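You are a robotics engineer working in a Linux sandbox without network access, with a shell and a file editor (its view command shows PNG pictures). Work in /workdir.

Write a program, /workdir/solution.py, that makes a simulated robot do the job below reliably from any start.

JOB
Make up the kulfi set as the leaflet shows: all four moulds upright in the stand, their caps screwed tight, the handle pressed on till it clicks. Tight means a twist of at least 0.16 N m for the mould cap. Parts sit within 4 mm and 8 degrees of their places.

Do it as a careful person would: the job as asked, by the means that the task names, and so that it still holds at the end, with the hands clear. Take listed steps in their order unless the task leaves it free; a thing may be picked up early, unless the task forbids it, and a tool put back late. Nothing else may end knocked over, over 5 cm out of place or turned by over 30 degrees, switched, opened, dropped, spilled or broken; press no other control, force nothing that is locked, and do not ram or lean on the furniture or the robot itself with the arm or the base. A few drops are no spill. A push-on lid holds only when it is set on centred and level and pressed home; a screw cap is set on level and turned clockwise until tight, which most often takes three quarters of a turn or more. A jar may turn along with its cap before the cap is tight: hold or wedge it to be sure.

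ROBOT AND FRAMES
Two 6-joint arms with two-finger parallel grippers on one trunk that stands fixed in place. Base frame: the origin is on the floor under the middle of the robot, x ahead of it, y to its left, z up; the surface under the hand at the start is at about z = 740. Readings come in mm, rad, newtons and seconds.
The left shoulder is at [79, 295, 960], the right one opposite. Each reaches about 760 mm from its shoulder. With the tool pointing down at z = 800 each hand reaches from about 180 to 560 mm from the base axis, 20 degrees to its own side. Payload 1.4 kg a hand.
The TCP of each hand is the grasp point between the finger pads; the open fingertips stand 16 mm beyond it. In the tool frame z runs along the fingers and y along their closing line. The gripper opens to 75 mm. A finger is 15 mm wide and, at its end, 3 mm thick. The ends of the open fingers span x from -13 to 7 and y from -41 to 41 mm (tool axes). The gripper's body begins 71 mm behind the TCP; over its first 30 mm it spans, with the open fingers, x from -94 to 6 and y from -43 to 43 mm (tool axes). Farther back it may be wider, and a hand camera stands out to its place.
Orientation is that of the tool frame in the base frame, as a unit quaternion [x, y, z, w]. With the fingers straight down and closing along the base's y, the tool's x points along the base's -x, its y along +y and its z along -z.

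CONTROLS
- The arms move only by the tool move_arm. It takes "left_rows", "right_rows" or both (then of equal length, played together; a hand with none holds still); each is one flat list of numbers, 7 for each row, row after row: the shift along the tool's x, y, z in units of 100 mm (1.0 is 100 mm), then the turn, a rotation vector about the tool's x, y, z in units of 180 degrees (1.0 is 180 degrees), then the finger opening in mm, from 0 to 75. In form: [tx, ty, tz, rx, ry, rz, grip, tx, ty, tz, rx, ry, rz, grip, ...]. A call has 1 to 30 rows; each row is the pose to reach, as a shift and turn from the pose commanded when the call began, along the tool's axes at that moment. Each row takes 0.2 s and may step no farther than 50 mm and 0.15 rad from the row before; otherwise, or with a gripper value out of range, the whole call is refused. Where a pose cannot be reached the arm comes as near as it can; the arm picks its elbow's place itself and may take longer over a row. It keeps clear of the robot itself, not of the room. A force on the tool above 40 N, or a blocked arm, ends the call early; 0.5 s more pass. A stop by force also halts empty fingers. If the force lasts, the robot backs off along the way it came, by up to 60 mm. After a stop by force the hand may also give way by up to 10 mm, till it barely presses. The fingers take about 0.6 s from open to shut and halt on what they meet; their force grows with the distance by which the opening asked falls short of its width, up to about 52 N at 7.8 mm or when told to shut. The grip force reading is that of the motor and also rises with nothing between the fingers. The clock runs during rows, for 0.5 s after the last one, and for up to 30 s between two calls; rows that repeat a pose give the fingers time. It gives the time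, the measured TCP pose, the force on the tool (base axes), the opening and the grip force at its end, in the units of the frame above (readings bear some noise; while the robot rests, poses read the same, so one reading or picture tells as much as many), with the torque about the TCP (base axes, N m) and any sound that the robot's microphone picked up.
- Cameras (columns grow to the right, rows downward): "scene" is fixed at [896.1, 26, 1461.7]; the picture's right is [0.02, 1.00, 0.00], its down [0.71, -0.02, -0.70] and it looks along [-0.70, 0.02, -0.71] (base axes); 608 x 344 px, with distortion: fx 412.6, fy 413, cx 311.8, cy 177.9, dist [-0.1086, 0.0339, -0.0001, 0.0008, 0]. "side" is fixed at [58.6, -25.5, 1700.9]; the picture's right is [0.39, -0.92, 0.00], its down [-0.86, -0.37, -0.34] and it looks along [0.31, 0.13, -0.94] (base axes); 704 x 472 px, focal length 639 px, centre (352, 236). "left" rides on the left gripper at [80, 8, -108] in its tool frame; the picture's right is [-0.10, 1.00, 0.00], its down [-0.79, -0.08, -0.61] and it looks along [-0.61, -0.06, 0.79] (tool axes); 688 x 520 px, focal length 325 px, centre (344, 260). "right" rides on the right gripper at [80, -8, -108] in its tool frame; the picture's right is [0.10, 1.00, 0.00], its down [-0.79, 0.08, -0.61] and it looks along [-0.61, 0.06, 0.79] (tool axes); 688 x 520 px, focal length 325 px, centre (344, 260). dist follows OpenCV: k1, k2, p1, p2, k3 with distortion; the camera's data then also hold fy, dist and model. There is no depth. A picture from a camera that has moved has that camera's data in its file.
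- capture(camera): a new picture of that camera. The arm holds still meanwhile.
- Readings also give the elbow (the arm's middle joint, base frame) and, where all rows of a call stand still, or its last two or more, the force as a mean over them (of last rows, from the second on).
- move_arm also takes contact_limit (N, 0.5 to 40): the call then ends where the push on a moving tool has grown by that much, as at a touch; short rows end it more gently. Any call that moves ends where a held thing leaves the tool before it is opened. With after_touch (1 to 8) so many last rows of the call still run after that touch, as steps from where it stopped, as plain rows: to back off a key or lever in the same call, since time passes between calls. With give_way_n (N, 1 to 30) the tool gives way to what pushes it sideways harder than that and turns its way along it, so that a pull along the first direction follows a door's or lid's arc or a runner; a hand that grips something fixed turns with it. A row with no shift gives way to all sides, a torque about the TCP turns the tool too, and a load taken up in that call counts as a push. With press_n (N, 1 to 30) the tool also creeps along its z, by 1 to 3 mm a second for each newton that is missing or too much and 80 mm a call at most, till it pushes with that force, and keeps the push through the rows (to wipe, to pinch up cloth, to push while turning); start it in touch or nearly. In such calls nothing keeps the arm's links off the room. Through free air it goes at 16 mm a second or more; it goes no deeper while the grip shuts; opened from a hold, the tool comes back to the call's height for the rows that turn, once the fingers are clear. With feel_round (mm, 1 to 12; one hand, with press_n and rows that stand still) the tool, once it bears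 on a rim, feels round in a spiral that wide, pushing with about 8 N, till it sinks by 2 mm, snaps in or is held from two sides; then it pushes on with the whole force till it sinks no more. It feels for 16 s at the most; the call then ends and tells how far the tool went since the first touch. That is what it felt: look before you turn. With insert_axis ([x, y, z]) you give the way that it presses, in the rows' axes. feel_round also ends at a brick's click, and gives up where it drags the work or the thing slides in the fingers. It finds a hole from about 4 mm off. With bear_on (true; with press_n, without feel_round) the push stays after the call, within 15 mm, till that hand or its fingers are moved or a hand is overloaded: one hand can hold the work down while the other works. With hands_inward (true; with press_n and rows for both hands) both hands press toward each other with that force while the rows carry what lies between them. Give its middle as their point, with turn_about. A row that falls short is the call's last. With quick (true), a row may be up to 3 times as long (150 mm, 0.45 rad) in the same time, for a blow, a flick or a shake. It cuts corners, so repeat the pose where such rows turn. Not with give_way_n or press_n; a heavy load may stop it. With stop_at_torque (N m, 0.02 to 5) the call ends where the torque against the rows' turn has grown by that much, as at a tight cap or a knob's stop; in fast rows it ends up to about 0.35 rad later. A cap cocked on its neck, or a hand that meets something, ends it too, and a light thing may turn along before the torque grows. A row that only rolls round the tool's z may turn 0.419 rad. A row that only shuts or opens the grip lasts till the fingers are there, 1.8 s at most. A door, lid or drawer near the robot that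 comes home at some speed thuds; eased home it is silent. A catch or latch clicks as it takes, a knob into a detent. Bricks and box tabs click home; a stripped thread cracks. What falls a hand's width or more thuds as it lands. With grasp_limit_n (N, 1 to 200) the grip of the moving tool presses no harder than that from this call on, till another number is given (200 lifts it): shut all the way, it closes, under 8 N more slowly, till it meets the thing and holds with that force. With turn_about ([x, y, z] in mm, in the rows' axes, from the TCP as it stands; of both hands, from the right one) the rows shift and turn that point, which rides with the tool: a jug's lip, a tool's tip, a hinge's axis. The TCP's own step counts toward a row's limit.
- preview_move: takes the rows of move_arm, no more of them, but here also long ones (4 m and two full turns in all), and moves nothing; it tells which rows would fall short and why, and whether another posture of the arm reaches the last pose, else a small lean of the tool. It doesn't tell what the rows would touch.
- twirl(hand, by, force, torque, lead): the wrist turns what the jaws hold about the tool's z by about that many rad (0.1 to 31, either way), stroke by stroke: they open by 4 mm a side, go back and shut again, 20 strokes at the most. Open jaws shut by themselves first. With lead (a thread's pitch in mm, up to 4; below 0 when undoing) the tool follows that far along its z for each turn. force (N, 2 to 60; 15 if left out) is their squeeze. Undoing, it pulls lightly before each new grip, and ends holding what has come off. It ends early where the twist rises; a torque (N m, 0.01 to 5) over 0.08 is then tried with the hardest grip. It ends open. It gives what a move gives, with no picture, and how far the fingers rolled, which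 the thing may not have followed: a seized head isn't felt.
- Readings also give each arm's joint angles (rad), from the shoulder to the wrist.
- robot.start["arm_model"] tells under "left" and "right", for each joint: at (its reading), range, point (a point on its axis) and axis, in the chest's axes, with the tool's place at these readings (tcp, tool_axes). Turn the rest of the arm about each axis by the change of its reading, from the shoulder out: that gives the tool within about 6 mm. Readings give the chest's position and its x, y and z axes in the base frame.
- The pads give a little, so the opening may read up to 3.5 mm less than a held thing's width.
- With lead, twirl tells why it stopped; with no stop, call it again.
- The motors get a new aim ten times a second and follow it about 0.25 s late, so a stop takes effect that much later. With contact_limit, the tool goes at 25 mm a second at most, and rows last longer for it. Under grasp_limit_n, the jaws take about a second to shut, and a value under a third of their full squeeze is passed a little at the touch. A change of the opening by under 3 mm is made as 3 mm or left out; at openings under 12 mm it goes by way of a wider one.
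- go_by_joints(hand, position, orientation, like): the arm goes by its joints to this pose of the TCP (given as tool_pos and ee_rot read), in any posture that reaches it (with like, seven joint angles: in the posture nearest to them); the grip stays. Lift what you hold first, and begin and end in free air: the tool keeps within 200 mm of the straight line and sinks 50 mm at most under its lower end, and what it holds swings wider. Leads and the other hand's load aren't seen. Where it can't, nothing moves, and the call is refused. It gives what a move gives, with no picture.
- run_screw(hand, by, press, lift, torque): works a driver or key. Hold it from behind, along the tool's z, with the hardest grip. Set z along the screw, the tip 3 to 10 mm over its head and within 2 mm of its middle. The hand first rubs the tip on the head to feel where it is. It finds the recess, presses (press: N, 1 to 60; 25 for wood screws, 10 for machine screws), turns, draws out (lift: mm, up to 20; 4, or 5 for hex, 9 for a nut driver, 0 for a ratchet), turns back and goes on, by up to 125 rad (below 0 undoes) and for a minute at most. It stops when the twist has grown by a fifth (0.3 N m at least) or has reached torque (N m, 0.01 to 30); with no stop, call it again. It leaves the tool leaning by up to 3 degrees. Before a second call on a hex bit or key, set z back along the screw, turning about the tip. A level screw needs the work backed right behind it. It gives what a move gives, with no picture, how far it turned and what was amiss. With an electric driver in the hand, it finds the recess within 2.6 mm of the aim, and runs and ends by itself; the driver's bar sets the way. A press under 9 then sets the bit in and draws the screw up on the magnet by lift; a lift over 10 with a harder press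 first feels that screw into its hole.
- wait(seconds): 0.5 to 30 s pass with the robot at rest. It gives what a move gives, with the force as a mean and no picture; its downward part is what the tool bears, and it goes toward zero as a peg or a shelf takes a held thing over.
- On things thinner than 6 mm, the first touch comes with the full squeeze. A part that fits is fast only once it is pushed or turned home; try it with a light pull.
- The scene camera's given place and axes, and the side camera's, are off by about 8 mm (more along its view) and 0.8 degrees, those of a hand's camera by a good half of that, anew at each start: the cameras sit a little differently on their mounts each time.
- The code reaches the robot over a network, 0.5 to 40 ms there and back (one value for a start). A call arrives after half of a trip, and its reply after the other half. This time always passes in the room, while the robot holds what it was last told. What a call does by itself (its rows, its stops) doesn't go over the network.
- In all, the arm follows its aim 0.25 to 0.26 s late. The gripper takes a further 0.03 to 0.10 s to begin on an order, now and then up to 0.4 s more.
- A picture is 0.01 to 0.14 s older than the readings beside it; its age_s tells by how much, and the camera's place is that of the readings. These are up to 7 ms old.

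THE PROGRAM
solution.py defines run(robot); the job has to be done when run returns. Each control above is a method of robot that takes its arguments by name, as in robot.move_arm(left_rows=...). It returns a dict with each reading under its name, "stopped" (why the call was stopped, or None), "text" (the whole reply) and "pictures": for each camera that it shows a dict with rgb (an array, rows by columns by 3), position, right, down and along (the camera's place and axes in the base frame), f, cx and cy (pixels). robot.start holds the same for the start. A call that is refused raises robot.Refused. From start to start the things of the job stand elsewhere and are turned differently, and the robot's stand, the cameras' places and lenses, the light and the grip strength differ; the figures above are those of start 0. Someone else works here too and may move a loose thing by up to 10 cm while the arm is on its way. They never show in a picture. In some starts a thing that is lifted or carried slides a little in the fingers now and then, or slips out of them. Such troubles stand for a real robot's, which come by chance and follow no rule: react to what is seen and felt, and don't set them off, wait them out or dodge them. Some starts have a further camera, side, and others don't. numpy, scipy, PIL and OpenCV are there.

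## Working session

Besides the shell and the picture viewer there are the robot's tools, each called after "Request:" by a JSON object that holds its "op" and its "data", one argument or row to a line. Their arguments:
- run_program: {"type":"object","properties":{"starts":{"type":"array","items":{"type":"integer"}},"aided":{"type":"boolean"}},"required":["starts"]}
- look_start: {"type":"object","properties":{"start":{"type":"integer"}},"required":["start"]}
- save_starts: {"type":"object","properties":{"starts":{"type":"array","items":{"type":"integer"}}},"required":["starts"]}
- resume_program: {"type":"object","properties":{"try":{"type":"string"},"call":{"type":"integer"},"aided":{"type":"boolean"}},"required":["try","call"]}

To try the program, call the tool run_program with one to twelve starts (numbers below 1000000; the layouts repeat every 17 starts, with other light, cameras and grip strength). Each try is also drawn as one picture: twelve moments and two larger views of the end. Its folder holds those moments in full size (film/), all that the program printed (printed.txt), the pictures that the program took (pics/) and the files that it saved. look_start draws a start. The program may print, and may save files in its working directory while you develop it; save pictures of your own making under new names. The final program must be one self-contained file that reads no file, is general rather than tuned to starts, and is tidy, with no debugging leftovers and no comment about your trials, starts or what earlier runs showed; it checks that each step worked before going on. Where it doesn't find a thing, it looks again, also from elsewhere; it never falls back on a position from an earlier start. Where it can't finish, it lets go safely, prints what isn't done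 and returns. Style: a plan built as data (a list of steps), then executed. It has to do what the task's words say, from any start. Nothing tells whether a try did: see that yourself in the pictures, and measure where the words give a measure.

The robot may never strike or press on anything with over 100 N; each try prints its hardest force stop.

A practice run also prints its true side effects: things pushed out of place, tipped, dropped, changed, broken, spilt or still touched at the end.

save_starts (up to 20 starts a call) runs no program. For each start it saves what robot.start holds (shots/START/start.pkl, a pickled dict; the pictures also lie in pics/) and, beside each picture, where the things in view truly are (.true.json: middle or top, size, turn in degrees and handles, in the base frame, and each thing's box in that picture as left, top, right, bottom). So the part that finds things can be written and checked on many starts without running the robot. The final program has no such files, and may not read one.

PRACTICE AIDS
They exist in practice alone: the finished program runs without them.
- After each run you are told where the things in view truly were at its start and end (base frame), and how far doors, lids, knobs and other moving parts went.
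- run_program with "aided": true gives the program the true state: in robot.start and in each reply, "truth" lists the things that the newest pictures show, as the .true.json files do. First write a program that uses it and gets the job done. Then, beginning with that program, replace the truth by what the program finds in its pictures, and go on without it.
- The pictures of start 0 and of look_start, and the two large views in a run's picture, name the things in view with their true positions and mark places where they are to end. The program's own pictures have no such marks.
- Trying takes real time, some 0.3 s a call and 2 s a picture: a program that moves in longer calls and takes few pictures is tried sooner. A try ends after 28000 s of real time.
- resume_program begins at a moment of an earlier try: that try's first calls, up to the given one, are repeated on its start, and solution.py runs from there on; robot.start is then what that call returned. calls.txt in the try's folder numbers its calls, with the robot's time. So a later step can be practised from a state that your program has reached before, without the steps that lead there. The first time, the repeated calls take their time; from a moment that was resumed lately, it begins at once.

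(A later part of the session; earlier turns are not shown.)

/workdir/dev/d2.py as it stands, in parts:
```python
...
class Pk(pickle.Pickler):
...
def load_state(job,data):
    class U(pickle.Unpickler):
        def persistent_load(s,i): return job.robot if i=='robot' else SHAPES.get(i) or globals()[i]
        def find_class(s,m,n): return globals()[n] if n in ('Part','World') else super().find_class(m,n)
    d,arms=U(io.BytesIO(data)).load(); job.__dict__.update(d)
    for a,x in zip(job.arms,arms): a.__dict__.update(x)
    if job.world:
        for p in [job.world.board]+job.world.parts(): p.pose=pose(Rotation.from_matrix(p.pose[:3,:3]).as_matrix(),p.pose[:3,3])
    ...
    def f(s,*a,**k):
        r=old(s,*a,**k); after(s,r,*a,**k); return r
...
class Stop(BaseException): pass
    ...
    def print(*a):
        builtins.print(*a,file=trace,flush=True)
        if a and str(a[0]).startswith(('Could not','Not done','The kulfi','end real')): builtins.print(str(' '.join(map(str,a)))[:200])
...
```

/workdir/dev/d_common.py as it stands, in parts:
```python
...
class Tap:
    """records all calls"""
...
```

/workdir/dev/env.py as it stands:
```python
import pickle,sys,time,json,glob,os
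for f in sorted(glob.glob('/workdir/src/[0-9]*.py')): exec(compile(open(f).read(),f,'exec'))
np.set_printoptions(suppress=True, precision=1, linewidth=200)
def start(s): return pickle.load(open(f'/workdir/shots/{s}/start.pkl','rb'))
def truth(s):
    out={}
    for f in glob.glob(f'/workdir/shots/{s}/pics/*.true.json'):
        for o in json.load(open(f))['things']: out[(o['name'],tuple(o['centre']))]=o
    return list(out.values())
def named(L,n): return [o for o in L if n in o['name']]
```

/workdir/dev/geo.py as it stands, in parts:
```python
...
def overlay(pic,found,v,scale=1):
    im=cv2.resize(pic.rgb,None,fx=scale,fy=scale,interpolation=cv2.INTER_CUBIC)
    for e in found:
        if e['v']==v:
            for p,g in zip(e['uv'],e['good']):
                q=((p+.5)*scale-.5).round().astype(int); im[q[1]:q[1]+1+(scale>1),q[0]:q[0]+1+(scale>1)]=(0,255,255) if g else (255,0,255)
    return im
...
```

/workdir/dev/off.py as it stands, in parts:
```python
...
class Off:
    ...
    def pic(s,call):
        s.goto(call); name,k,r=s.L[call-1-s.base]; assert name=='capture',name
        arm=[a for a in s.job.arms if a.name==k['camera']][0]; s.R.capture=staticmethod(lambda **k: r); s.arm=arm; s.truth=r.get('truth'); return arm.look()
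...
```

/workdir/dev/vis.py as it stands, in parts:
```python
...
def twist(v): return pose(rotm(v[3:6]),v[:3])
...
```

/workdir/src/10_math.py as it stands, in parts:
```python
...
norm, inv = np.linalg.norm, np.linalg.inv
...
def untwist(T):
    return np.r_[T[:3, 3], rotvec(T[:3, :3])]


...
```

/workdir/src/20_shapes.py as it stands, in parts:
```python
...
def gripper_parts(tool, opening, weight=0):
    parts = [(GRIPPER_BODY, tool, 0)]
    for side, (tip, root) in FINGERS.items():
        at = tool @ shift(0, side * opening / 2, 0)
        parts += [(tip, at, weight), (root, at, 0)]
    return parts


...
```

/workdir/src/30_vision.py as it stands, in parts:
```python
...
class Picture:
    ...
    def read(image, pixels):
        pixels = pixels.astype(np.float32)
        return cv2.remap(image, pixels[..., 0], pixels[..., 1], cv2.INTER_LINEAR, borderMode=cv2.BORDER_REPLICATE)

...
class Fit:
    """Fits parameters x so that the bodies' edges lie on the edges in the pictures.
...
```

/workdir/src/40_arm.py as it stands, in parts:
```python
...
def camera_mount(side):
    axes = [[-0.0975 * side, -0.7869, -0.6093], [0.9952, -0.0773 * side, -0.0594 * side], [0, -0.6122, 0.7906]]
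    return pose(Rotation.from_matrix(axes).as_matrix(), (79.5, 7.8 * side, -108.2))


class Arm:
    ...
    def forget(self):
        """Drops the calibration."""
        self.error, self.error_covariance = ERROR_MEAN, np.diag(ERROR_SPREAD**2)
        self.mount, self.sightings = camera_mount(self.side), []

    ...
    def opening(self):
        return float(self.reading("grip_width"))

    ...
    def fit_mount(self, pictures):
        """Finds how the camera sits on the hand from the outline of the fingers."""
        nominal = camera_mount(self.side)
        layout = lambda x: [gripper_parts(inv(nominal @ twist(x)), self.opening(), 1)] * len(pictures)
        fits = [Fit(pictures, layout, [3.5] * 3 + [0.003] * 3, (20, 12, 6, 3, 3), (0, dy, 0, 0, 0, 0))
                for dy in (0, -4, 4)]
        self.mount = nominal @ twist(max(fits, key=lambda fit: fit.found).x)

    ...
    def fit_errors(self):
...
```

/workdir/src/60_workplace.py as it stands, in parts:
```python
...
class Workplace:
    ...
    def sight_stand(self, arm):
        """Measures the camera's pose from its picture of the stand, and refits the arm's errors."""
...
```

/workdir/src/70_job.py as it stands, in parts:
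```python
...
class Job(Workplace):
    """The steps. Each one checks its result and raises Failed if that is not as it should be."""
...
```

View /workdir/runs/037_start41/film.png

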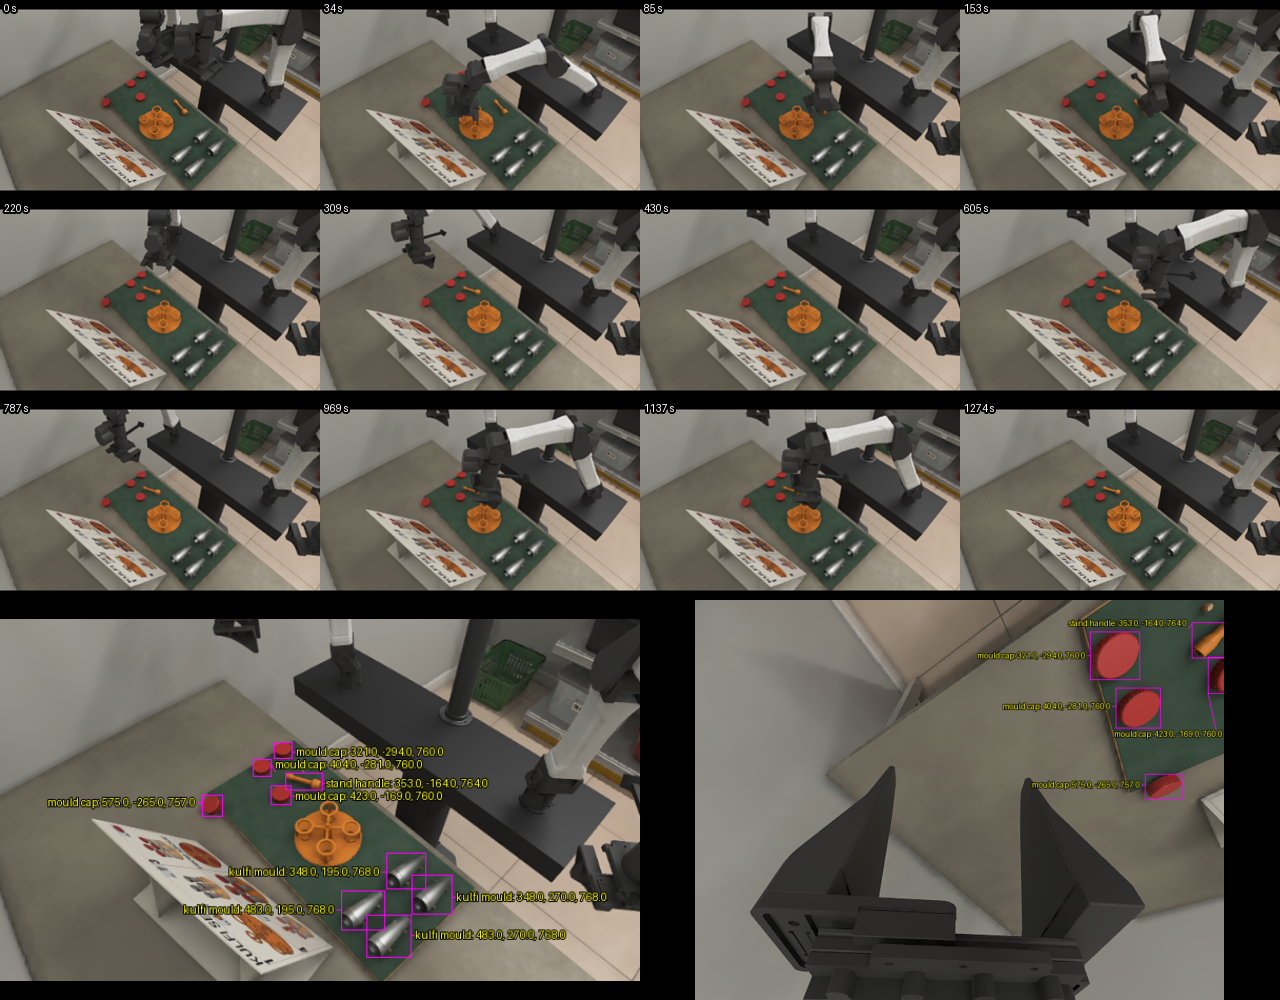

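```bash
cd /workdir; head -50 runs/037_start41/trace.txt | cut -c1-250; echo; head -75 runs/037_start43/trace.txt | grep -v presence | cut -c1-250; ls runs/037_start41 | grep -v state_
```

```text
#0 == calibrate the arms  (real 0, busy 0, t 0)
     #22 calibrated left [-1.   5.   3.7] [ 0.4 -0.7  0.1 -0.   0.7  0.1 -0.8 -1.4  1.1] [ 2.2 -0.1  2.8] [ 0.5 -0.2 -0.1  0.4  0.4]
     #45 calibrated right [-2.5  2.2  1.3] [-0.3 -0.7 -0.4 -0.2  0.6 -0.1 -0.3 -0.5 -1.7] [ 2.  -0.   1.3] [-0.1  0.1 -0.1  0.4  0.4]
#48 == find the parts  (real 118, busy 95, t None)
       presence handle 0.05498876
       presence cap 0.0
       presence cap 0.020882003
       presence cap 0.0
       presence cap 0.0
       presence mould 0.05133495
       presence mould 0.0
       presence mould 0.120120324
       presence mould 0.021301307
     #61 fitted []
        stand [465.1   4.8 779.3] tilt 0.0 dir -110 | true [465.0, 5.0, 779.0] tilt 0 off [ 0.1 -0.2  0.3]
        cap [ 403.2 -281.6  759.3] tilt 0.0 dir -81 | true [404.0, -281.0, 760.0] tilt 0 off [-0.8 -0.6 -0.7]
        cap [ 422.5 -169.4  759.7] tilt 0.0 dir 170 | true [423.0, -169.0, 760.0] tilt 0 off [-0.5 -0.4 -0.3]
        cap [ 574.5 -266.2  755.1] tilt 20.8 dir 1 | true [575.0, -265.0, 757.0] tilt 23 off [-0.5 -1.2 -1.9]
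        cap [ 319.1 -294.7  759.2] tilt 0.0 dir -77 | true [321.0, -294.0, 760.0] tilt 0 off [-1.9 -0.7 -0.8]
        handle [317.6  15.5 762.8] tilt 87.3 dir 80 | true [317.0, 14.0, 763.0] tilt 87 off [ 0.6  1.5 -0.2]
        mould [349.7 273.4 768.7] tilt 83.0 dir -0 | true [348.0, 270.0, 768.0] tilt 83 off [1.7 3.4 0.7]
        mould [349.5 197.  768.1] tilt 83.0 dir -2 | true [348.0, 195.0, 768.0] tilt 83 off [1.5 2.  0.1]
        mould [485.1 270.1 768.8] tilt 83.0 dir -0 | true [483.0, 270.0, 768.0] tilt 83 off [2.1 0.1 0.8]
        mould [485.3 195.1 767.7] tilt 83.0 dir -0 | true [483.0, 195.0, 768.0] tilt 83 off [ 2.3  0.1 -0.3]
#61 == bring the stand within reach  (real 141, busy 111, t None)
     #63 seen handle [317.3  14.4 763.6] tilt 87.3 dir 80 | true [317.0, 14.0, 763.0] tilt 87 off [0.3 0.4 0.6]
     #64 settle 0.8 [323.5  50.3 793.4] trim [0. 0. 0. 0. 0. 0.]
     #66 settle 0.4 [323.5  50.2 771.4] trim [-0.1  0.3 -3.8  2.  -0.9  1. ]
     #67 shut handle right 24.7 53.4 [323.5  50.2 771.8] z [ -0.4  -0.4 -90. ]
     #69 held handle [317.7  14.2 808.9] tilt 89.3 dir 80 | true [317.0, 14.0, 809.0] tilt 87 off [ 0.7  0.2 -0.1] in tool [36.1 -0.   8.4] [-57.3   0.3  -1.3]
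     #71 held handle [ 350.9 -165.4  796.8] tilt 87.9 dir 114 | true [351.0, -164.0, 798.0] tilt 86 off [-0.1 -1.4 -1.2] in tool [36.1 -0.   8.4] [-57.3   0.3  -1.2]
     #72 settle 0.9 [ 337.4 -133.1  784.8] trim [0. 0. 0. 0. 0. 0.]
     #77 seen handle [ 352.1 -166.8  763.5] tilt 87.3 dir 114 | true [353.0, -164.0, 764.0] tilt 87 off [-0.9 -2.8 -0.5]
     #81 seen stand [465.2   5.  780.1] tilt 0.1 dir 115 | true [465.0, 5.0, 779.0] tilt 0 off [ 0.2 -0.   1.1]
     #82 settle 0.6 [452.8   5.1 833. ] trim [0. 0. 0. 0. 0. 0.]
     #83 settle 0.5 [460.4   5.  812.3] trim [0. 0. 0. 0. 0. 0.]
     #84 shut stand left 7.8 53.0 [460.1   5.2 812.8] z [ 31.   -0.1 -84.5]
    >> 86 stopped in row 6 (left hand): the held thing left the tool; the commanded pose is now the measured one
#86 FAILED at ['bring_stand', 'line', 'play', 'send']
Could not bring the stand within reach: the left arm stopped: stopped in row 6 (left hand): the held thing left the tool; the commanded pose is now the measured one.
#91 == find the parts  (real 201, busy 166, t 205.8)
#122 FAILED at ['f', 'survey']
Could not find the parts: the stand is not to be seen.
#122 == find the parts  (real 250, busy 207, t None)
#154 FAILED at ['f', 'survey']
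Could not find the parts: the stand is not to be seen.
#154 == find the parts  (real 303, busy 253, t None)
#186 FAILED at ['f', 'survey']
Could not find the parts: the stand is not to be seen.
#186 == find the parts  (real 356, busy 298, t None)

#0 == calibrate the arms  (real 0, busy 0, t 0)
     #23 calibrated left [3.3 2.2 5.8] [-0.2 -0.8 -0.2  0.1  0.2  0.3  0.8  0.6  1.1] [ 2.1 -0.7 10.1] [-0.3  0.4 -0.1  0.5  0.4]
     #45 calibrated right [-8.6  4.5  1.6] [-0.2 -0.4 -0.  -0.   0.1  0.3 -1.9  1.4 -1.8] [ 1.8 -0.1  0.8] [ 0.1  0.2 -0.1  0.4  0.5]
#47 == find the parts  (real 117, busy 91, t None)
     #60 fitted []
        stand [464.7 104.9 778.9] tilt 0.0 dir -68 | true [465.0, 105.0, 779.0] tilt 0 off [-0.3 -0.1 -0.1]
        cap [ 328.7 -156.1  759.3] tilt 0.0 dir -88 | true [330.0, -155.0, 760.0] tilt 0 off [-1.3 -1.1 -0.7]
        cap [396.2 -27.5 759.6] tilt 0.0 dir -137 | true [397.0, -27.0, 760.0] tilt 0 off [-0.8 -0.5 -0.4]
        cap [501.3 -45.7 760. ] tilt 0.0 dir -143 | true [502.0, -45.0, 760.0] tilt 0 off [-0.7 -0.7 -0. ]
        cap [ 496.1 -224.2  754.7] tilt 21.6 dir -91 | true [496.0, -223.0, 758.0] tilt 24 off [ 0.1 -1.2 -3.3]
        handle [ 543.3 -124.6  757.5] tilt 93.6 dir -2 | true [543.0, -124.0, 759.0] tilt 93 off [ 0.3 -0.6 -1.5]
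        mould [346.3 371.2 767.8] tilt 83.0 dir 0 | true [348.0, 370.0, 768.0] tilt 83 off [-1.7  1.2 -0.2]
        mould [346.6 296.  766.6] tilt 83.0 dir -1 | true [348.0, 295.0, 768.0] tilt 83 off [-1.4  1.  -1.4]
        mould [485.6 295.1 767.6] tilt 83.0 dir -0 | true [483.0, 295.0, 768.0] tilt 83 off [ 2.6  0.1 -0.4]
        mould [485.  370.1 767.8] tilt 83.0 dir -0 | true [483.0, 370.0, 768.0] tilt 83 off [ 2.   0.1 -0.2]
#60 == bring the stand within reach  (real 140, busy 108, t None)
     #63 seen cap [396.1 -28.6 760.9] tilt 0.0 dir -170 | true [397.0, -27.0, 760.0] tilt 0 off [-0.9 -1.6  0.9]
     #64 settle 0.2 [396.1 -28.6 793.3] trim [0. 0. 0. 0. 0. 0.]
     #65 settle 0.6 [396.1 -28.6 771.3] trim [0. 0. 0. 0. 0. 0.]
     #66 shut cap left 47.4 58.0 [395.7 -28.8 771.1] z [ -0.   -0.1 -90. ]
     #68 held cap [394.6 -27.8 806.3] tilt 0.7 dir 24 | true [396.0, -27.0, 805.0] tilt 1 off [-1.4 -0.8  1.3] in tool [-0.3  0.1  9.7] [ -0.3   0.6 -57.3]
     #70 held cap [304.8 126.1 794.2] tilt 0.8 dir 151 | true [306.0, 125.0, 796.0] tilt 0 off [-1.2  1.1 -1.8] in tool [-0.   0.1  9.4] [  0.8   0.4 -57.3]
     #71 settle 0.4 [305.6 125.9 781.5] trim [0. 0. 0. 0. 0. 0.]
     #76 seen cap [305.1 126.6 759.7] tilt 0.0 dir -93 | true [307.0, 125.0, 760.0] tilt 0 off [-1.9  1.6 -0.3]
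     #78 seen stand [466.3 106.  779.9] tilt 0.1 dir 105 | true [465.0, 105.0, 779.0] tilt 0 off [1.3 1.  0.9]
     #79 settle 0.7 [460.  106.1 834.4] trim [0. 0. 0. 0. 0. 0.]
     #80 settle 0.9 [463.8 106.1 812.8] trim [0. 0. 0. 0. 0. 0.]
     #81 shut stand left 8.1 57.8 [463.7 105.2 813.5] z [ 15.5  -0.6 -88.7]
     #89 seen stand [391.9   2.1 780.5] tilt 0.3 dir 108 | true [392.0, 4.0, 779.0] tilt 0 off [-0.1 -1.9  1.5]
#89 == stand mould 1 upright  (real 204, busy 168, t None)
     #91 seen mould [344.3 295.4 768.4] tilt 83.0 dir -0 | true [348.0, 295.0, 769.0] tilt 83 off [-3.7  0.4 -0.6]
     #92 settle 0.5 [384.1 295.2 799.8] trim [0. 0. 0. 0. 0. 0.]
     #93 settle 0.5 [379.1 295.2 778.3] trim [0. 0. 0. 0. 0. 0.]
     #94 shut mould left 40.8 32.7 [379.5 294.9 778.6] z [-20.4  -0.1 -87.7]
     #96 held mould [354.6 295.7 812.2] tilt 84.0 dir -1 | true [358.0, 295.0, 812.0] tilt 84 off [-3.4  0.7  0.2] in tool [31.6  0.3 18.2] [-54.1  -0.3 -19. ]
     #98 held mould [430.  -34.3 860.6] tilt 0.9 dir 115 | true [427.0, -27.0, 856.0] tilt 1 off [ 3.  -7.3  4.6] in tool [31.9  0.2 18.5] [-53.8  -0.3 -19.6]
     #100 seen stand [390.6   4.2 778.4] tilt 0.2 dir 50 | true [392.0, 4.0, 779.0] tilt 0 off [-1.4  0.2 -0.6]
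     #101 settle 1.2 [425.8 -28.  886.7] trim [0. 0. 0. 0. 0. 0.]
     #103 settle 0.6 [425.8 -28.  854.7] trim [ 0.6  0.4 -0.1  5.2  3.4  0.9]
     #104 sunk 33.4 2 F [-1.5  2.3  6.1] tilt 0.7
     #105 sunk 33.6 3 F [0.7 0.1 3.7] tilt 1.2
     #106 sunk 33.8 4 F [ 0.5 -0.6  5.4] tilt 1.0
#106 FAILED at ['seat_mould']
Could not stand mould 1 upright: the mould does not go down into its cup.
     #110 held mould [350.7 294.9 804.5] tilt 82.9 dir -0 | true [355.0, 293.0, 805.0] tilt 82 off [-4.3  1.9 -0.5] in tool [31.5  0.2 18.3] [-54.   -0.1 -19.1]
     #112 settle 0.7 [383.5 294.8 791.3] trim [-0.5 -1.7 -1.2  4.2  0.4 -0.7]
     #117 seen mould [352.6 295.3 768.3] tilt 83.0 dir -0 | true [356.0, 294.0, 768.0] tilt 83 off [-3.4  1.3  0.3]
#117 == find the parts  (real 311, busy 271, t None)
     #130 fitted []
        stand [379.   17.3 779.9] tilt 0.2 dir 49 | true [380.0, 18.0, 779.0] tilt 0 off [-1.  -0.7  0.9]
        cap [ 328.5 -156.3  759.5] tilt 0.0 dir -44 | true [330.0, -155.0, 760.0] tilt 0 off [-1.5 -1.3 -0.5]
        cap [305.4 126.1 759.6] tilt 0.0 dir 155 | true [307.0, 125.0, 760.0] tilt 0 off [-1.6  1.1 -0.4]
        cap [501.4 -45.7 760. ] tilt 0.0 dir -152 | true [502.0, -45.0, 760.0] tilt 0 off [-0.6 -0.7  0. ]
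        cap [ 495.7 -223.4  755.5] tilt 20.5 dir -87 | true [495.0, -223.0, 758.0] tilt 25 off [ 0.7 -0.4 -2.5]
        handle [ 541.9 -124.5  759.3] tilt 94.1 dir -2 | true [543.0, -124.0, 759.0] tilt 93 off [-1.1 -0.5  0.3]
        mould [347.1 371.4 768. ] tilt 83.0 dir 0 | true [348.0, 370.0, 769.0] tilt 83 off [-0.9  1.4 -1. ]
        mould [355.  295.  767.4] tilt 83.0 dir -2 | true [356.0, 294.0, 768.0] tilt 83 off [-1.   1.  -0.6]
calls.txt
film
film.png
log.pkl
pics
printed.txt
solution.py
trace.txt
```

```bash
cd /workdir && grep -h calibrated runs/03[4567]*/trace.txt runs/03[456]*/printed.txt | sed 's/.*calibrated //' | awk -F'[][]' '{print $1, "|", $6, "|", $8}' | sort; sed -n 1,60p dev/replay.py; sed -n 18,60p dev/off.py
```

```text
left  |  1.7 -0.2  0.9 |  0.2  0.3 -0.   0.3  0.5
left  |  1.8 -0.1  1.4 | -0.1  0.3 -0.1  0.5  0.5
left  |  1.9 -0.   1.9 |  0.1  0.1 -0.   0.4  0.4
left  |  1.9 -0.1  1.2 |  0.3  0.2 -0.   0.5  0.4
left  |  2.1 -0.7 10.1 | -0.3  0.4 -0.1  0.5  0.4
left  |  2.2 -0.1  2.8 |  0.5 -0.2 -0.1  0.4  0.4
left  |  2.3 -0.1  2.3 |  0.1  0.2 -0.1  0.5  0.5
left  |  2.3 -0.3  0.1 | 0.  0.1 0.  0.2 0.6
left  |  2.3 -0.3  1.9 |  0.3  0.2 -0.   0.4  0.5
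left  |  2.3 -0.4  2.8 |  0.1  0.2 -0.1  0.5  0.5
left  |  2.4 -0.3  1.7 |  0.2  0.4 -0.1  0.3  0.4
left  |  2.5 -0.2  2.4 | -0.1  0.1 -0.1  0.4  0.4
left  |  2.6 -0.3  2.8 | -0.1  0.1 -0.1  0.5  0.4
left  | 2.2 0.2 2.9 | -0.2  0.3 -0.1  0.4  0.5
left  | 2.3 0.1 1.5 | -0.   0.3  0.1  0.4  0.5
left  | 2.3 0.2 2.5 | -0.   0.1 -0.1  0.4  0.5
left  | 2.5 0.1 2.1 | -0.   0.1 -0.2  0.4  0.5
left  | 2.6 0.3 2.8 | -0.4  0.1 -0.2  0.5  0.4
left  | 2.8 0.4 3.  | -0.3  0.2 -0.2  0.5  0.4
right  |  1.8 -0.1  0.8 |  0.1  0.2 -0.1  0.4  0.5
right  |  1.9 -0.2  0.7 | 0.3 0.4 0.  0.3 0.5
right  |  2.  -0.   1.3 | -0.1  0.1 -0.1  0.4  0.4
right  |  2.1 -0.   1.8 | -0.1 -0.  -0.   0.3  0.5
right  |  2.1 -0.3  0.8 | -0.1 -0.1 -0.2  0.4  0.5
right  |  2.8 -0.2  2.3 | -0.3  0.  -0.1  0.4  0.4
right  | 1.6 0.1 1.2 | 0.1 0.4 0.  0.5 0.5
right  | 1.9 0.1 1.7 | -0.2  0.1 -0.1  0.4  0.5
right  | 2.  0.3 2.7 | -0.1 -0.   0.2  0.3  0.5
right  | 2.1 0.  1.9 |  0.   0.2 -0.1  0.4  0.4
right  | 2.1 0.1 1.9 | -0.2  0.4 -0.   0.5  0.4
right  | 2.3 0.  1.5 | 0.1 0.1 0.1 0.3 0.4
right  | 2.3 0.1 2.  | -0.   0.2 -0.1  0.5  0.5
right  | 2.3 0.2 1.5 | -0.2 -0.  -0.   0.3  0.5
right  | 2.6 0.1 2.4 | -0.1  0.1 -0.1  0.4  0.4
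right  | 2.7 0.2 2.5 | 0.2 0.4 0.1 0.4 0.5
right  | 2.7 0.2 2.6 |  0.   0.1 -0.   0.4  0.5
right  | 2.7 0.5 3.3 | 0.  0.3 0.2 0.4 0.5
right  | 2.8 0.1 3.4 | 0.1 0.4 0.2 0.3 0.4
# offline replay of a logged run: Replay(run,start) acts as the robot, returning the logged replies in order
exec(open('/workdir/dev/env.py').read()); exec(open('/workdir/dev/d_common.py').read())
class Replay:
    class Refused(Exception): pass
    def __init__(s,run,start_): s.L=pickle.load(open(f'/workdir/runs/{run}/log.pkl','rb')); s.i=0; s.start=start_
    def __getattr__(s,name):
        def f(**k):
            n,kk,r=s.L[s.i]; assert n==name,(s.i,n,name); s.i+=1; return r
        return f
def overlay(p,bodies,out=None,zoom=1):
    im=cv2.resize(p.rgb,None,fx=zoom,fy=zoom,interpolation=cv2.INTER_CUBIC); scene=in_view(p,bodies)
    for i,(sh,T,wt) in enumerate(scene):
        if wt:
            for u in p.edges(scene,i)['pixels']: cv2.circle(im,tuple(int(round(v)) for v in (u+.5)*zoom-.5),0 if zoom<2 else 1,(255,255,0),-1)
    if out: cv2.imwrite(out,im[...,::-1])
    return im
def crop(p,bodies,point,half=70,zoom=3):
    u=p.project(apply(inv(p.camera),point)); im=np.pad(overlay(p,bodies,zoom=zoom),((400*zoom,)*2,(400*zoom,)*2,(0,0))); x,y=((np.clip(u,-300,p.size+300)+400)*zoom).astype(int)
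    return im[y-half*zoom:y+half*zoom,x-half*zoom:x+half*zoom]
def sheet(ims,cols,out='/tmp/m1.png'):
    ims=list(ims)+[ims[0]*0]*(-len(ims)%cols); cv2.imwrite(out,np.vstack([np.hstack(ims[i:i+cols]) for i in range(0,len(ims),cols)])[...,::-1])
            h='left' if 'left_rows' in k else 'right'; print(i,h,len(k[h+'_rows'])//7,'t',r['t'],r[h+'_tool_pos'],'F',r[h+'_ft_force'],'M',r[h+'_wrist_torque'],'g',r[h+'_grip_width'],*[l for l in extra(r) if 'stops so far' not in l])
```

```bash
cd /workdir && cat > /tmp/a.py <<'E'
exec(open('/workdir/dev/off.py').read())
import glob,os
for d in sorted(glob.glob('/workdir/runs/03[4567]_start*')):
    run=os.path.basename(d); st=sorted(int(f.split('_')[-1][:-4]) for f in glob.glob(d+'/state_*.pkl'))
    class R: start=start(0); Refused=Exception
    j=Job(Tap(R)); load_state(j,open(f'{d}/state_{st[1]}.pkl','rb').read())
    print(run,*[f"{a.name} mount {untwist(inv(camera_mount(a.side))@a.mount)*[1,1,1,57.3,57.3,57.3]} tool {a.error[12:15]} both {(twist(a.error[12:18])@a.mount)[:3,3]}" for a in j.arms])
E
python3 /tmp/a.py
```

```text
034_start18 left mount [ 8.   0.8  4.5 -0.1  0.1 -0.1] tool [ 2.6 -0.3  2.8] both [  77.8   14.7 -102.5] right mount [-0.1 -2.2  4.4  0.1 -0.1 -0.1] tool [2.8 0.1 3.4] both [  80.7   -7.2 -100.5]
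034_start23 left mount [ 3.  -0.6  4.9  0.   0.2  0.1] tool [2.8 0.4 3. ] both [  79.2   10.1 -101.2] right mount [-3.8 -0.2  6.  -0.1  0.1  0.3] tool [1.9 0.1 1.7] both [  77.4  -11.7 -101.7]
034_start27 left mount [-1.9 -1.4  0.6 -0.1 -0.1 -0. ] tool [ 1.9 -0.1  1.2] both [  81.9    6.4 -105.9] right mount [-0.5  3.7  4.9  0.  -0.   0. ] tool [2.3 0.  1.5] both [  75.6   -7.4 -105.2]
035_start18 left mount [ 8.   0.8  4.5 -0.1  0.1 -0.1] tool [ 2.5 -0.2  2.4] both [  77.8   14.9 -102.9] right mount [-0.2 -2.2  4.4  0.1 -0.1 -0.1] tool [2.7 0.5 3.3] both [  80.7   -7.1 -100.5]
035_start23 left mount [ 3.  -0.6  4.9  0.   0.2  0.1] tool [2.6 0.3 2.8] both [  79.1    9.9 -101.5] right mount [-3.8 -0.3  6.  -0.1  0.1  0.3] tool [ 2.8 -0.2  2.3] both [  78.4  -12.  -100.9]
035_start31 left mount [-1.2  6.   0.1 -0.  -0.1 -0.1] tool [ 2.3 -0.3  1.9] both [  76.8    6.4 -110.2] right mount [ 4.5  0.6 -3.2 -0.1  0.   0. ] tool [2.7 0.2 2.6] both [  84.    -3.2 -108.6]
036_start35 left mount [ 1.8  4.  -2.5  0.1  0.1  0.1] tool [2.2 0.2 2.9] both [  79.3    9.  -110.1] right mount [-2.6  0.5  0.2 -0.1 -0.1 -0. ] tool [2.  0.3 2.7] both [  80.8  -10.  -105.7]
036_start36 left mount [-3.5  2.2 -0.3 -0.   0.   0.1] tool [2.3 0.2 2.5] both [  80.3    4.1 -107.4] right mount [-1.3 -1.2  4.4 -0.   0.1  0.2] tool [2.6 0.1 2.4] both [  80.1   -9.2 -101.7]
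036_start37 left mount [ 1.2 -5.7  6.8  0.1  0.2  0.1] tool [2.3 0.1 1.5] both [ 81.5   9.2 -98.2] right mount [-0.2 -3.8 -0.8  0.1 -0.1  0.1] tool [2.7 0.2 2.5] both [  85.    -7.6 -104.6]
036_start38 left mount [-3.4 -0.3 -3.  -0.1 -0.2 -0.5] tool [ 2.3 -0.4  2.8] both [  83.8    4.2 -107.9] right mount [-2.2 -2.7  5.3  0.1  0.1  0.3] tool [2.1 0.1 1.9] both [  79.6  -10.2 -100.9]
037_start39 left mount [ 3.2 -1.6 -6.3 -0.1  0.2  0.1] tool [2.5 0.1 2.1] both [  86.6   11.3 -110.3] right mount [-0.1  1.4  0.8  0.2 -0.1 -0.2] tool [1.6 0.1 1.2] both [  78.7   -7.5 -107.8]
037_start41 left mount [-0.1 -3.8  5.8  0.  -0.2 -0.5] tool [ 2.2 -0.1  2.8] both [ 81.6   8.3 -98.2] right mount [-0.4 -0.3  2.3 -0.  -0.   0. ] tool [ 2.  -0.   1.3] both [  80.1   -8.5 -104.9]
037_start42 left mount [-5.5  4.3  3.   0.1  0.   0.2] tool [ 2.3 -0.1  2.3] both [  76.6    1.8 -106.5] right mount [-1.6  5.1  6.2 -0.1 -0.  -0.1] tool [ 2.1 -0.   1.8] both [  73.7   -8.8 -104.5]
037_start43 left mount [-1.2  1.2 15.4  0.   0.1  0.1] tool [ 2.1 -0.7 10.1] both [ 70.7   4.2 -87.2] right mount [ 0.1  3.   1.9 -0.1 -0.   0.1] tool [ 1.8 -0.1  0.8] both [  77.5   -7.5 -108. ]
037_start45 left mount [-2.1  0.7 -0.2  0.1  0.   0.1] tool [ 1.7 -0.2  0.9] both [  80.4    5.7 -108.3] right mount [-2.  -3.6  2.6  0.1 -0.2 -0. ] tool [ 1.9 -0.2  0.7] both [  81.8   -9.5 -103.8]
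037_start46 left mount [ 2.   0.4 -2.7  0.1  0.1  0.1] tool [ 1.8 -0.1  1.4] both [  81.9    9.6 -109.6] right mount [-3.7  1.3  3.1 -0.  -0.1  0.1] tool [2.3 0.1 2. ] both [  78.1  -11.2 -104.8]
037_start47 left mount [-1.9 -0.4  1.   0.1 -0.1 -0.3] tool [ 2.4 -0.3  1.7] both [  80.9    5.8 -106.1] right mount [ 2.4 -3.  -2.  -0.1  0.1  0.1] tool [2.3 0.2 1.5] both [  85.7   -6.1 -106.3]
037_start49 left mount [-1.2 -3.7 10.3 -0.2 -0.  -0.2] tool [ 1.9 -0.   1.9] both [ 78.    6.5 -96. ] right mount [ 2.   2.7 -5.5 -0.1 -0.1 -0.1] tool [2.1 0.  1.9] both [  82.7   -6.  -112.6]
037_start50 left mount [ 0.   2.6 -1.4 -0.1 -0.  -0.1] tool [ 2.3 -0.3  0.1] both [  80.3    7.4 -110.9] right mount [ 1.7  2.3  6.9 -0.2  0.1  0.3] tool [ 2.1 -0.3  0.8] both [  75.9   -6.4 -103.2]
```

```bash
cd /workdir && cat > /tmp/a.py <<'E'
import pickle,glob,os
for d in sorted(glob.glob('/workdir/runs/03[67]_start*')):
    L=pickle.load(open(d+'/log.pkl','rb')); seen={}
    for n,k,r in L:
        for c,p in r.get('pictures',{}).items(): seen.setdefault(c,{a:b for a,b in p.items() if a not in('rgb','position','right','down','along','age_s')})
    print(os.path.basename(d)); [print('   ',c,v) for c,v in seen.items()]
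E
python3 /tmp/a.py | cut -c1-220; ls runs/037_start43/pics | head -20
```

```text
036_start35
    scene {'f': 367.9, 'cx': 311.8, 'cy': 177.9, 'fy': 368.3, 'dist': array([-1.086e-01,  3.390e-02, -1.000e-04,  8.000e-04,  0.000e+00]), 'model': 'radial'}
    left {'f': 324.9, 'cx': 344.0, 'cy': 260.0}
    right {'f': 324.9, 'cx': 344.0, 'cy': 260.0}
036_start36
    scene {'f': 370.5, 'cx': 311.8, 'cy': 177.9, 'fy': 370.9, 'dist': array([-1.086e-01,  3.390e-02, -1.000e-04,  8.000e-04,  0.000e+00]), 'model': 'radial'}
    left {'f': 324.9, 'cx': 344.0, 'cy': 260.0}
    right {'f': 324.9, 'cx': 344.0, 'cy': 260.0}
036_start37
    scene {'f': 434.1, 'cx': 311.8, 'cy': 177.9, 'fy': 434.6, 'dist': array([-1.086e-01,  3.390e-02, -1.000e-04,  8.000e-04,  0.000e+00]), 'model': 'radial'}
    left {'f': 324.9, 'cx': 344.0, 'cy': 260.0}
    right {'f': 324.9, 'cx': 344.0, 'cy': 260.0}
036_start38
    scene {'f': 396.4, 'cx': 311.8, 'cy': 177.9, 'fy': 396.8, 'dist': array([-1.086e-01,  3.390e-02, -1.000e-04,  8.000e-04,  0.000e+00]), 'model': 'radial'}
    left {'f': 324.9, 'cx': 344.0, 'cy': 260.0}
    right {'f': 324.9, 'cx': 344.0, 'cy': 260.0}
037_start39
    scene {'f': 417.9, 'cx': 311.8, 'cy': 177.9, 'fy': 418.4, 'dist': array([-1.086e-01,  3.390e-02, -1.000e-04,  8.000e-04,  0.000e+00]), 'model': 'radial'}
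    left {'f': 324.9, 'cx': 344.0, 'cy': 260.0}
    right {'f': 324.9, 'cx': 344.0, 'cy': 260.0}
037_start41
    scene {'f': 379.9, 'cx': 311.8, 'cy': 177.9, 'fy': 380.3, 'dist': array([-1.086e-01,  3.390e-02, -1.000e-04,  8.000e-04,  0.000e+00]), 'model': 'radial'}
    left {'f': 324.9, 'cx': 344.0, 'cy': 260.0}
    right {'f': 324.9, 'cx': 344.0, 'cy': 260.0}
037_start42
    scene {'f': 386.7, 'cx': 311.8, 'cy': 177.9, 'fy': 387.1, 'dist': array([-1.086e-01,  3.390e-02, -1.000e-04,  8.000e-04,  0.000e+00]), 'model': 'radial'}
    left {'f': 324.9, 'cx': 344.0, 'cy': 260.0}
    right {'f': 324.9, 'cx': 344.0, 'cy': 260.0}
037_start43
    scene {'f': 377.4, 'cx': 311.8, 'cy': 177.9, 'fy': 377.8, 'dist': array([-1.086e-01,  3.390e-02, -1.000e-04,  8.000e-04,  0.000e+00]), 'model': 'radial'}
    left {'f': 324.9, 'cx': 344.0, 'cy': 260.0}
    right {'f': 324.9, 'cx': 344.0, 'cy': 260.0}
037_start45
    scene {'f': 434.1, 'cx': 311.8, 'cy': 177.9, 'fy': 434.6, 'dist': array([-1.086e-01,  3.390e-02, -1.000e-04,  8.000e-04,  0.000e+00]), 'model': 'radial'}
    left {'f': 324.9, 'cx': 344.0, 'cy': 260.0}
    right {'f': 324.9, 'cx': 344.0, 'cy': 260.0}
037_start46
    scene {'f': 434.1, 'cx': 311.8, 'cy': 177.9, 'fy': 434.6, 'dist': array([-1.086e-01,  3.390e-02, -1.000e-04,  8.000e-04,  0.000e+00]), 'model': 'radial'}
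    left {'f': 324.9, 'cx': 344.0, 'cy': 260.0}
    right {'f': 324.9, 'cx': 344.0, 'cy': 260.0}
037_start47
    scene {'f': 398.2, 'cx': 311.8, 'cy': 177.9, 'fy': 398.7, 'dist': array([-1.086e-01,  3.390e-02, -1.000e-04,  8.000e-04,  0.000e+00]), 'model': 'radial'}
    left {'f': 324.9, 'cx': 344.0, 'cy': 260.0}
    right {'f': 324.9, 'cx': 344.0, 'cy': 260.0}
037_start49
    scene {'f': 361.1, 'cx': 311.8, 'cy': 177.9, 'fy': 361.5, 'dist': array([-1.086e-01,  3.390e-02, -1.000e-04,  8.000e-04,  0.000e+00]), 'model': 'radial'}
    left {'f': 324.9, 'cx': 344.0, 'cy': 260.0}
    right {'f': 324.9, 'cx': 344.0, 'cy': 260.0}
037_start50
    scene {'f': 367.3, 'cx': 311.8, 'cy': 177.9, 'fy': 367.7, 'dist': array([-1.086e-01,  3.390e-02, -1.000e-04,  8.000e-04,  0.000e+00]), 'model': 'radial'}
    left {'f': 324.9, 'cx': 344.0, 'cy': 260.0}
    right {'f': 324.9, 'cx': 344.0, 'cy': 260.0}
000_left.json
000_left.png
000_right.json
000_right.png
000_scene.json
000_scene.png
000_side.json
000_side.png
003_scene.json
003_scene.png
005_left.json
005_left.png
006_left.json
006_left.png
009_left.json
009_left.png
012_left.json
012_left.png
014_left.json
014_left.png
```

```bash
cd /workdir && cat > /tmp/a.py <<'E'
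exec(open('/workdir/dev/off.py').read())
o=Off('037_start43',47); job=o.job; arm=job.arms[0]; arm.forget()
caps=[i+1 for i,(n,k,r) in enumerate(o.L[:23]) if n=='capture' and k['camera']=='left']; print(caps)
ms=lambda: untwist(inv(camera_mount(arm.side))@arm.mount)*[1,1,1,57.3,57.3,57.3]
p=o.pic(caps[0]); arm.fit_mount([p]); print(ms())
nominal=camera_mount(1); layout = lambda x: [gripper_parts(inv(nominal @ twist(x)), arm.opening(), 1)]
for st in [(0,0,0),(0,4,0),(0,-4,0),(0,0,8),(0,0,-8),(0,0,14)]:
    f=Fit([p], layout, [3.5] * 3 + [0.003] * 3, (20, 12, 6, 3, 3), (*st,0,0,0)); print(st,f.x,f.found,f.share)
pics=[]
for c in caps[1:]:
    o.pic(c); pics.append(job.sight_stand(arm)); print(c,len(arm.sightings),arm.error[12:15])
arm.fit_mount(pics[:6]); print(ms())
for i in range(4): arm.fit_errors(); print(arm.error[12:15])
p=o.pic(caps[0]); p.own_parts=gripper_parts(inv(arm.mount), arm.opening(),1); overlay(p,[],'/tmp/m1.png')
E
python3 /tmp/a.py
```

```text
[5, 6, 8, 10, 12, 14, 17, 19, 21, 23]
[ 2.6  2.3  1.4 -0.   0.   0. ]
(0, 0, 0) [ 2.6  2.3  1.4 -0.   0.   0. ] 48.38953065811281 0.4995735051223663
(0, 4, 0) [-1.2  5.7  2.  -0.  -0.   0. ] 27.0 0.2845582338806804
(0, -4, 0) [ 2.6  2.3  1.4 -0.   0.   0. ] 48.38954201307714 0.4995734761182201
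(0, 0, 8) [-1.2  5.7  2.  -0.  -0.   0. ] 27.0 0.2845583010772867
(0, 0, -8) [ 2.6  2.3  1.4 -0.   0.   0. ] 48.38950780581612 0.49957346545518777
(0, 0, 14) [-1.2  5.7  2.  -0.  -0.   0. ] 27.0 0.28455817409515644
6 1 [-0.1 -0.2  0.8]
8 2 [-5.3 -4.1  1.5]
10 3 [-5.9 -4.4 13.5]
12 4 [-5.3 -4.1 13.3]
14 5 [-5.  -4.  13.2]
17 6 [-4.7 -4.1 13.6]
19 7 [-4.7 -4.  13.8]
21 8 [-4.7 -4.1 13.7]
23 9 [-4.7 -4.2 13.7]
[-1.2  1.2 15.4  0.   0.1  0.1]
[ 2.4 -0.5  9.1]
[2.4 0.  2. ]
[2.4 0.  2. ]
[2.4 0.  2. ]
```

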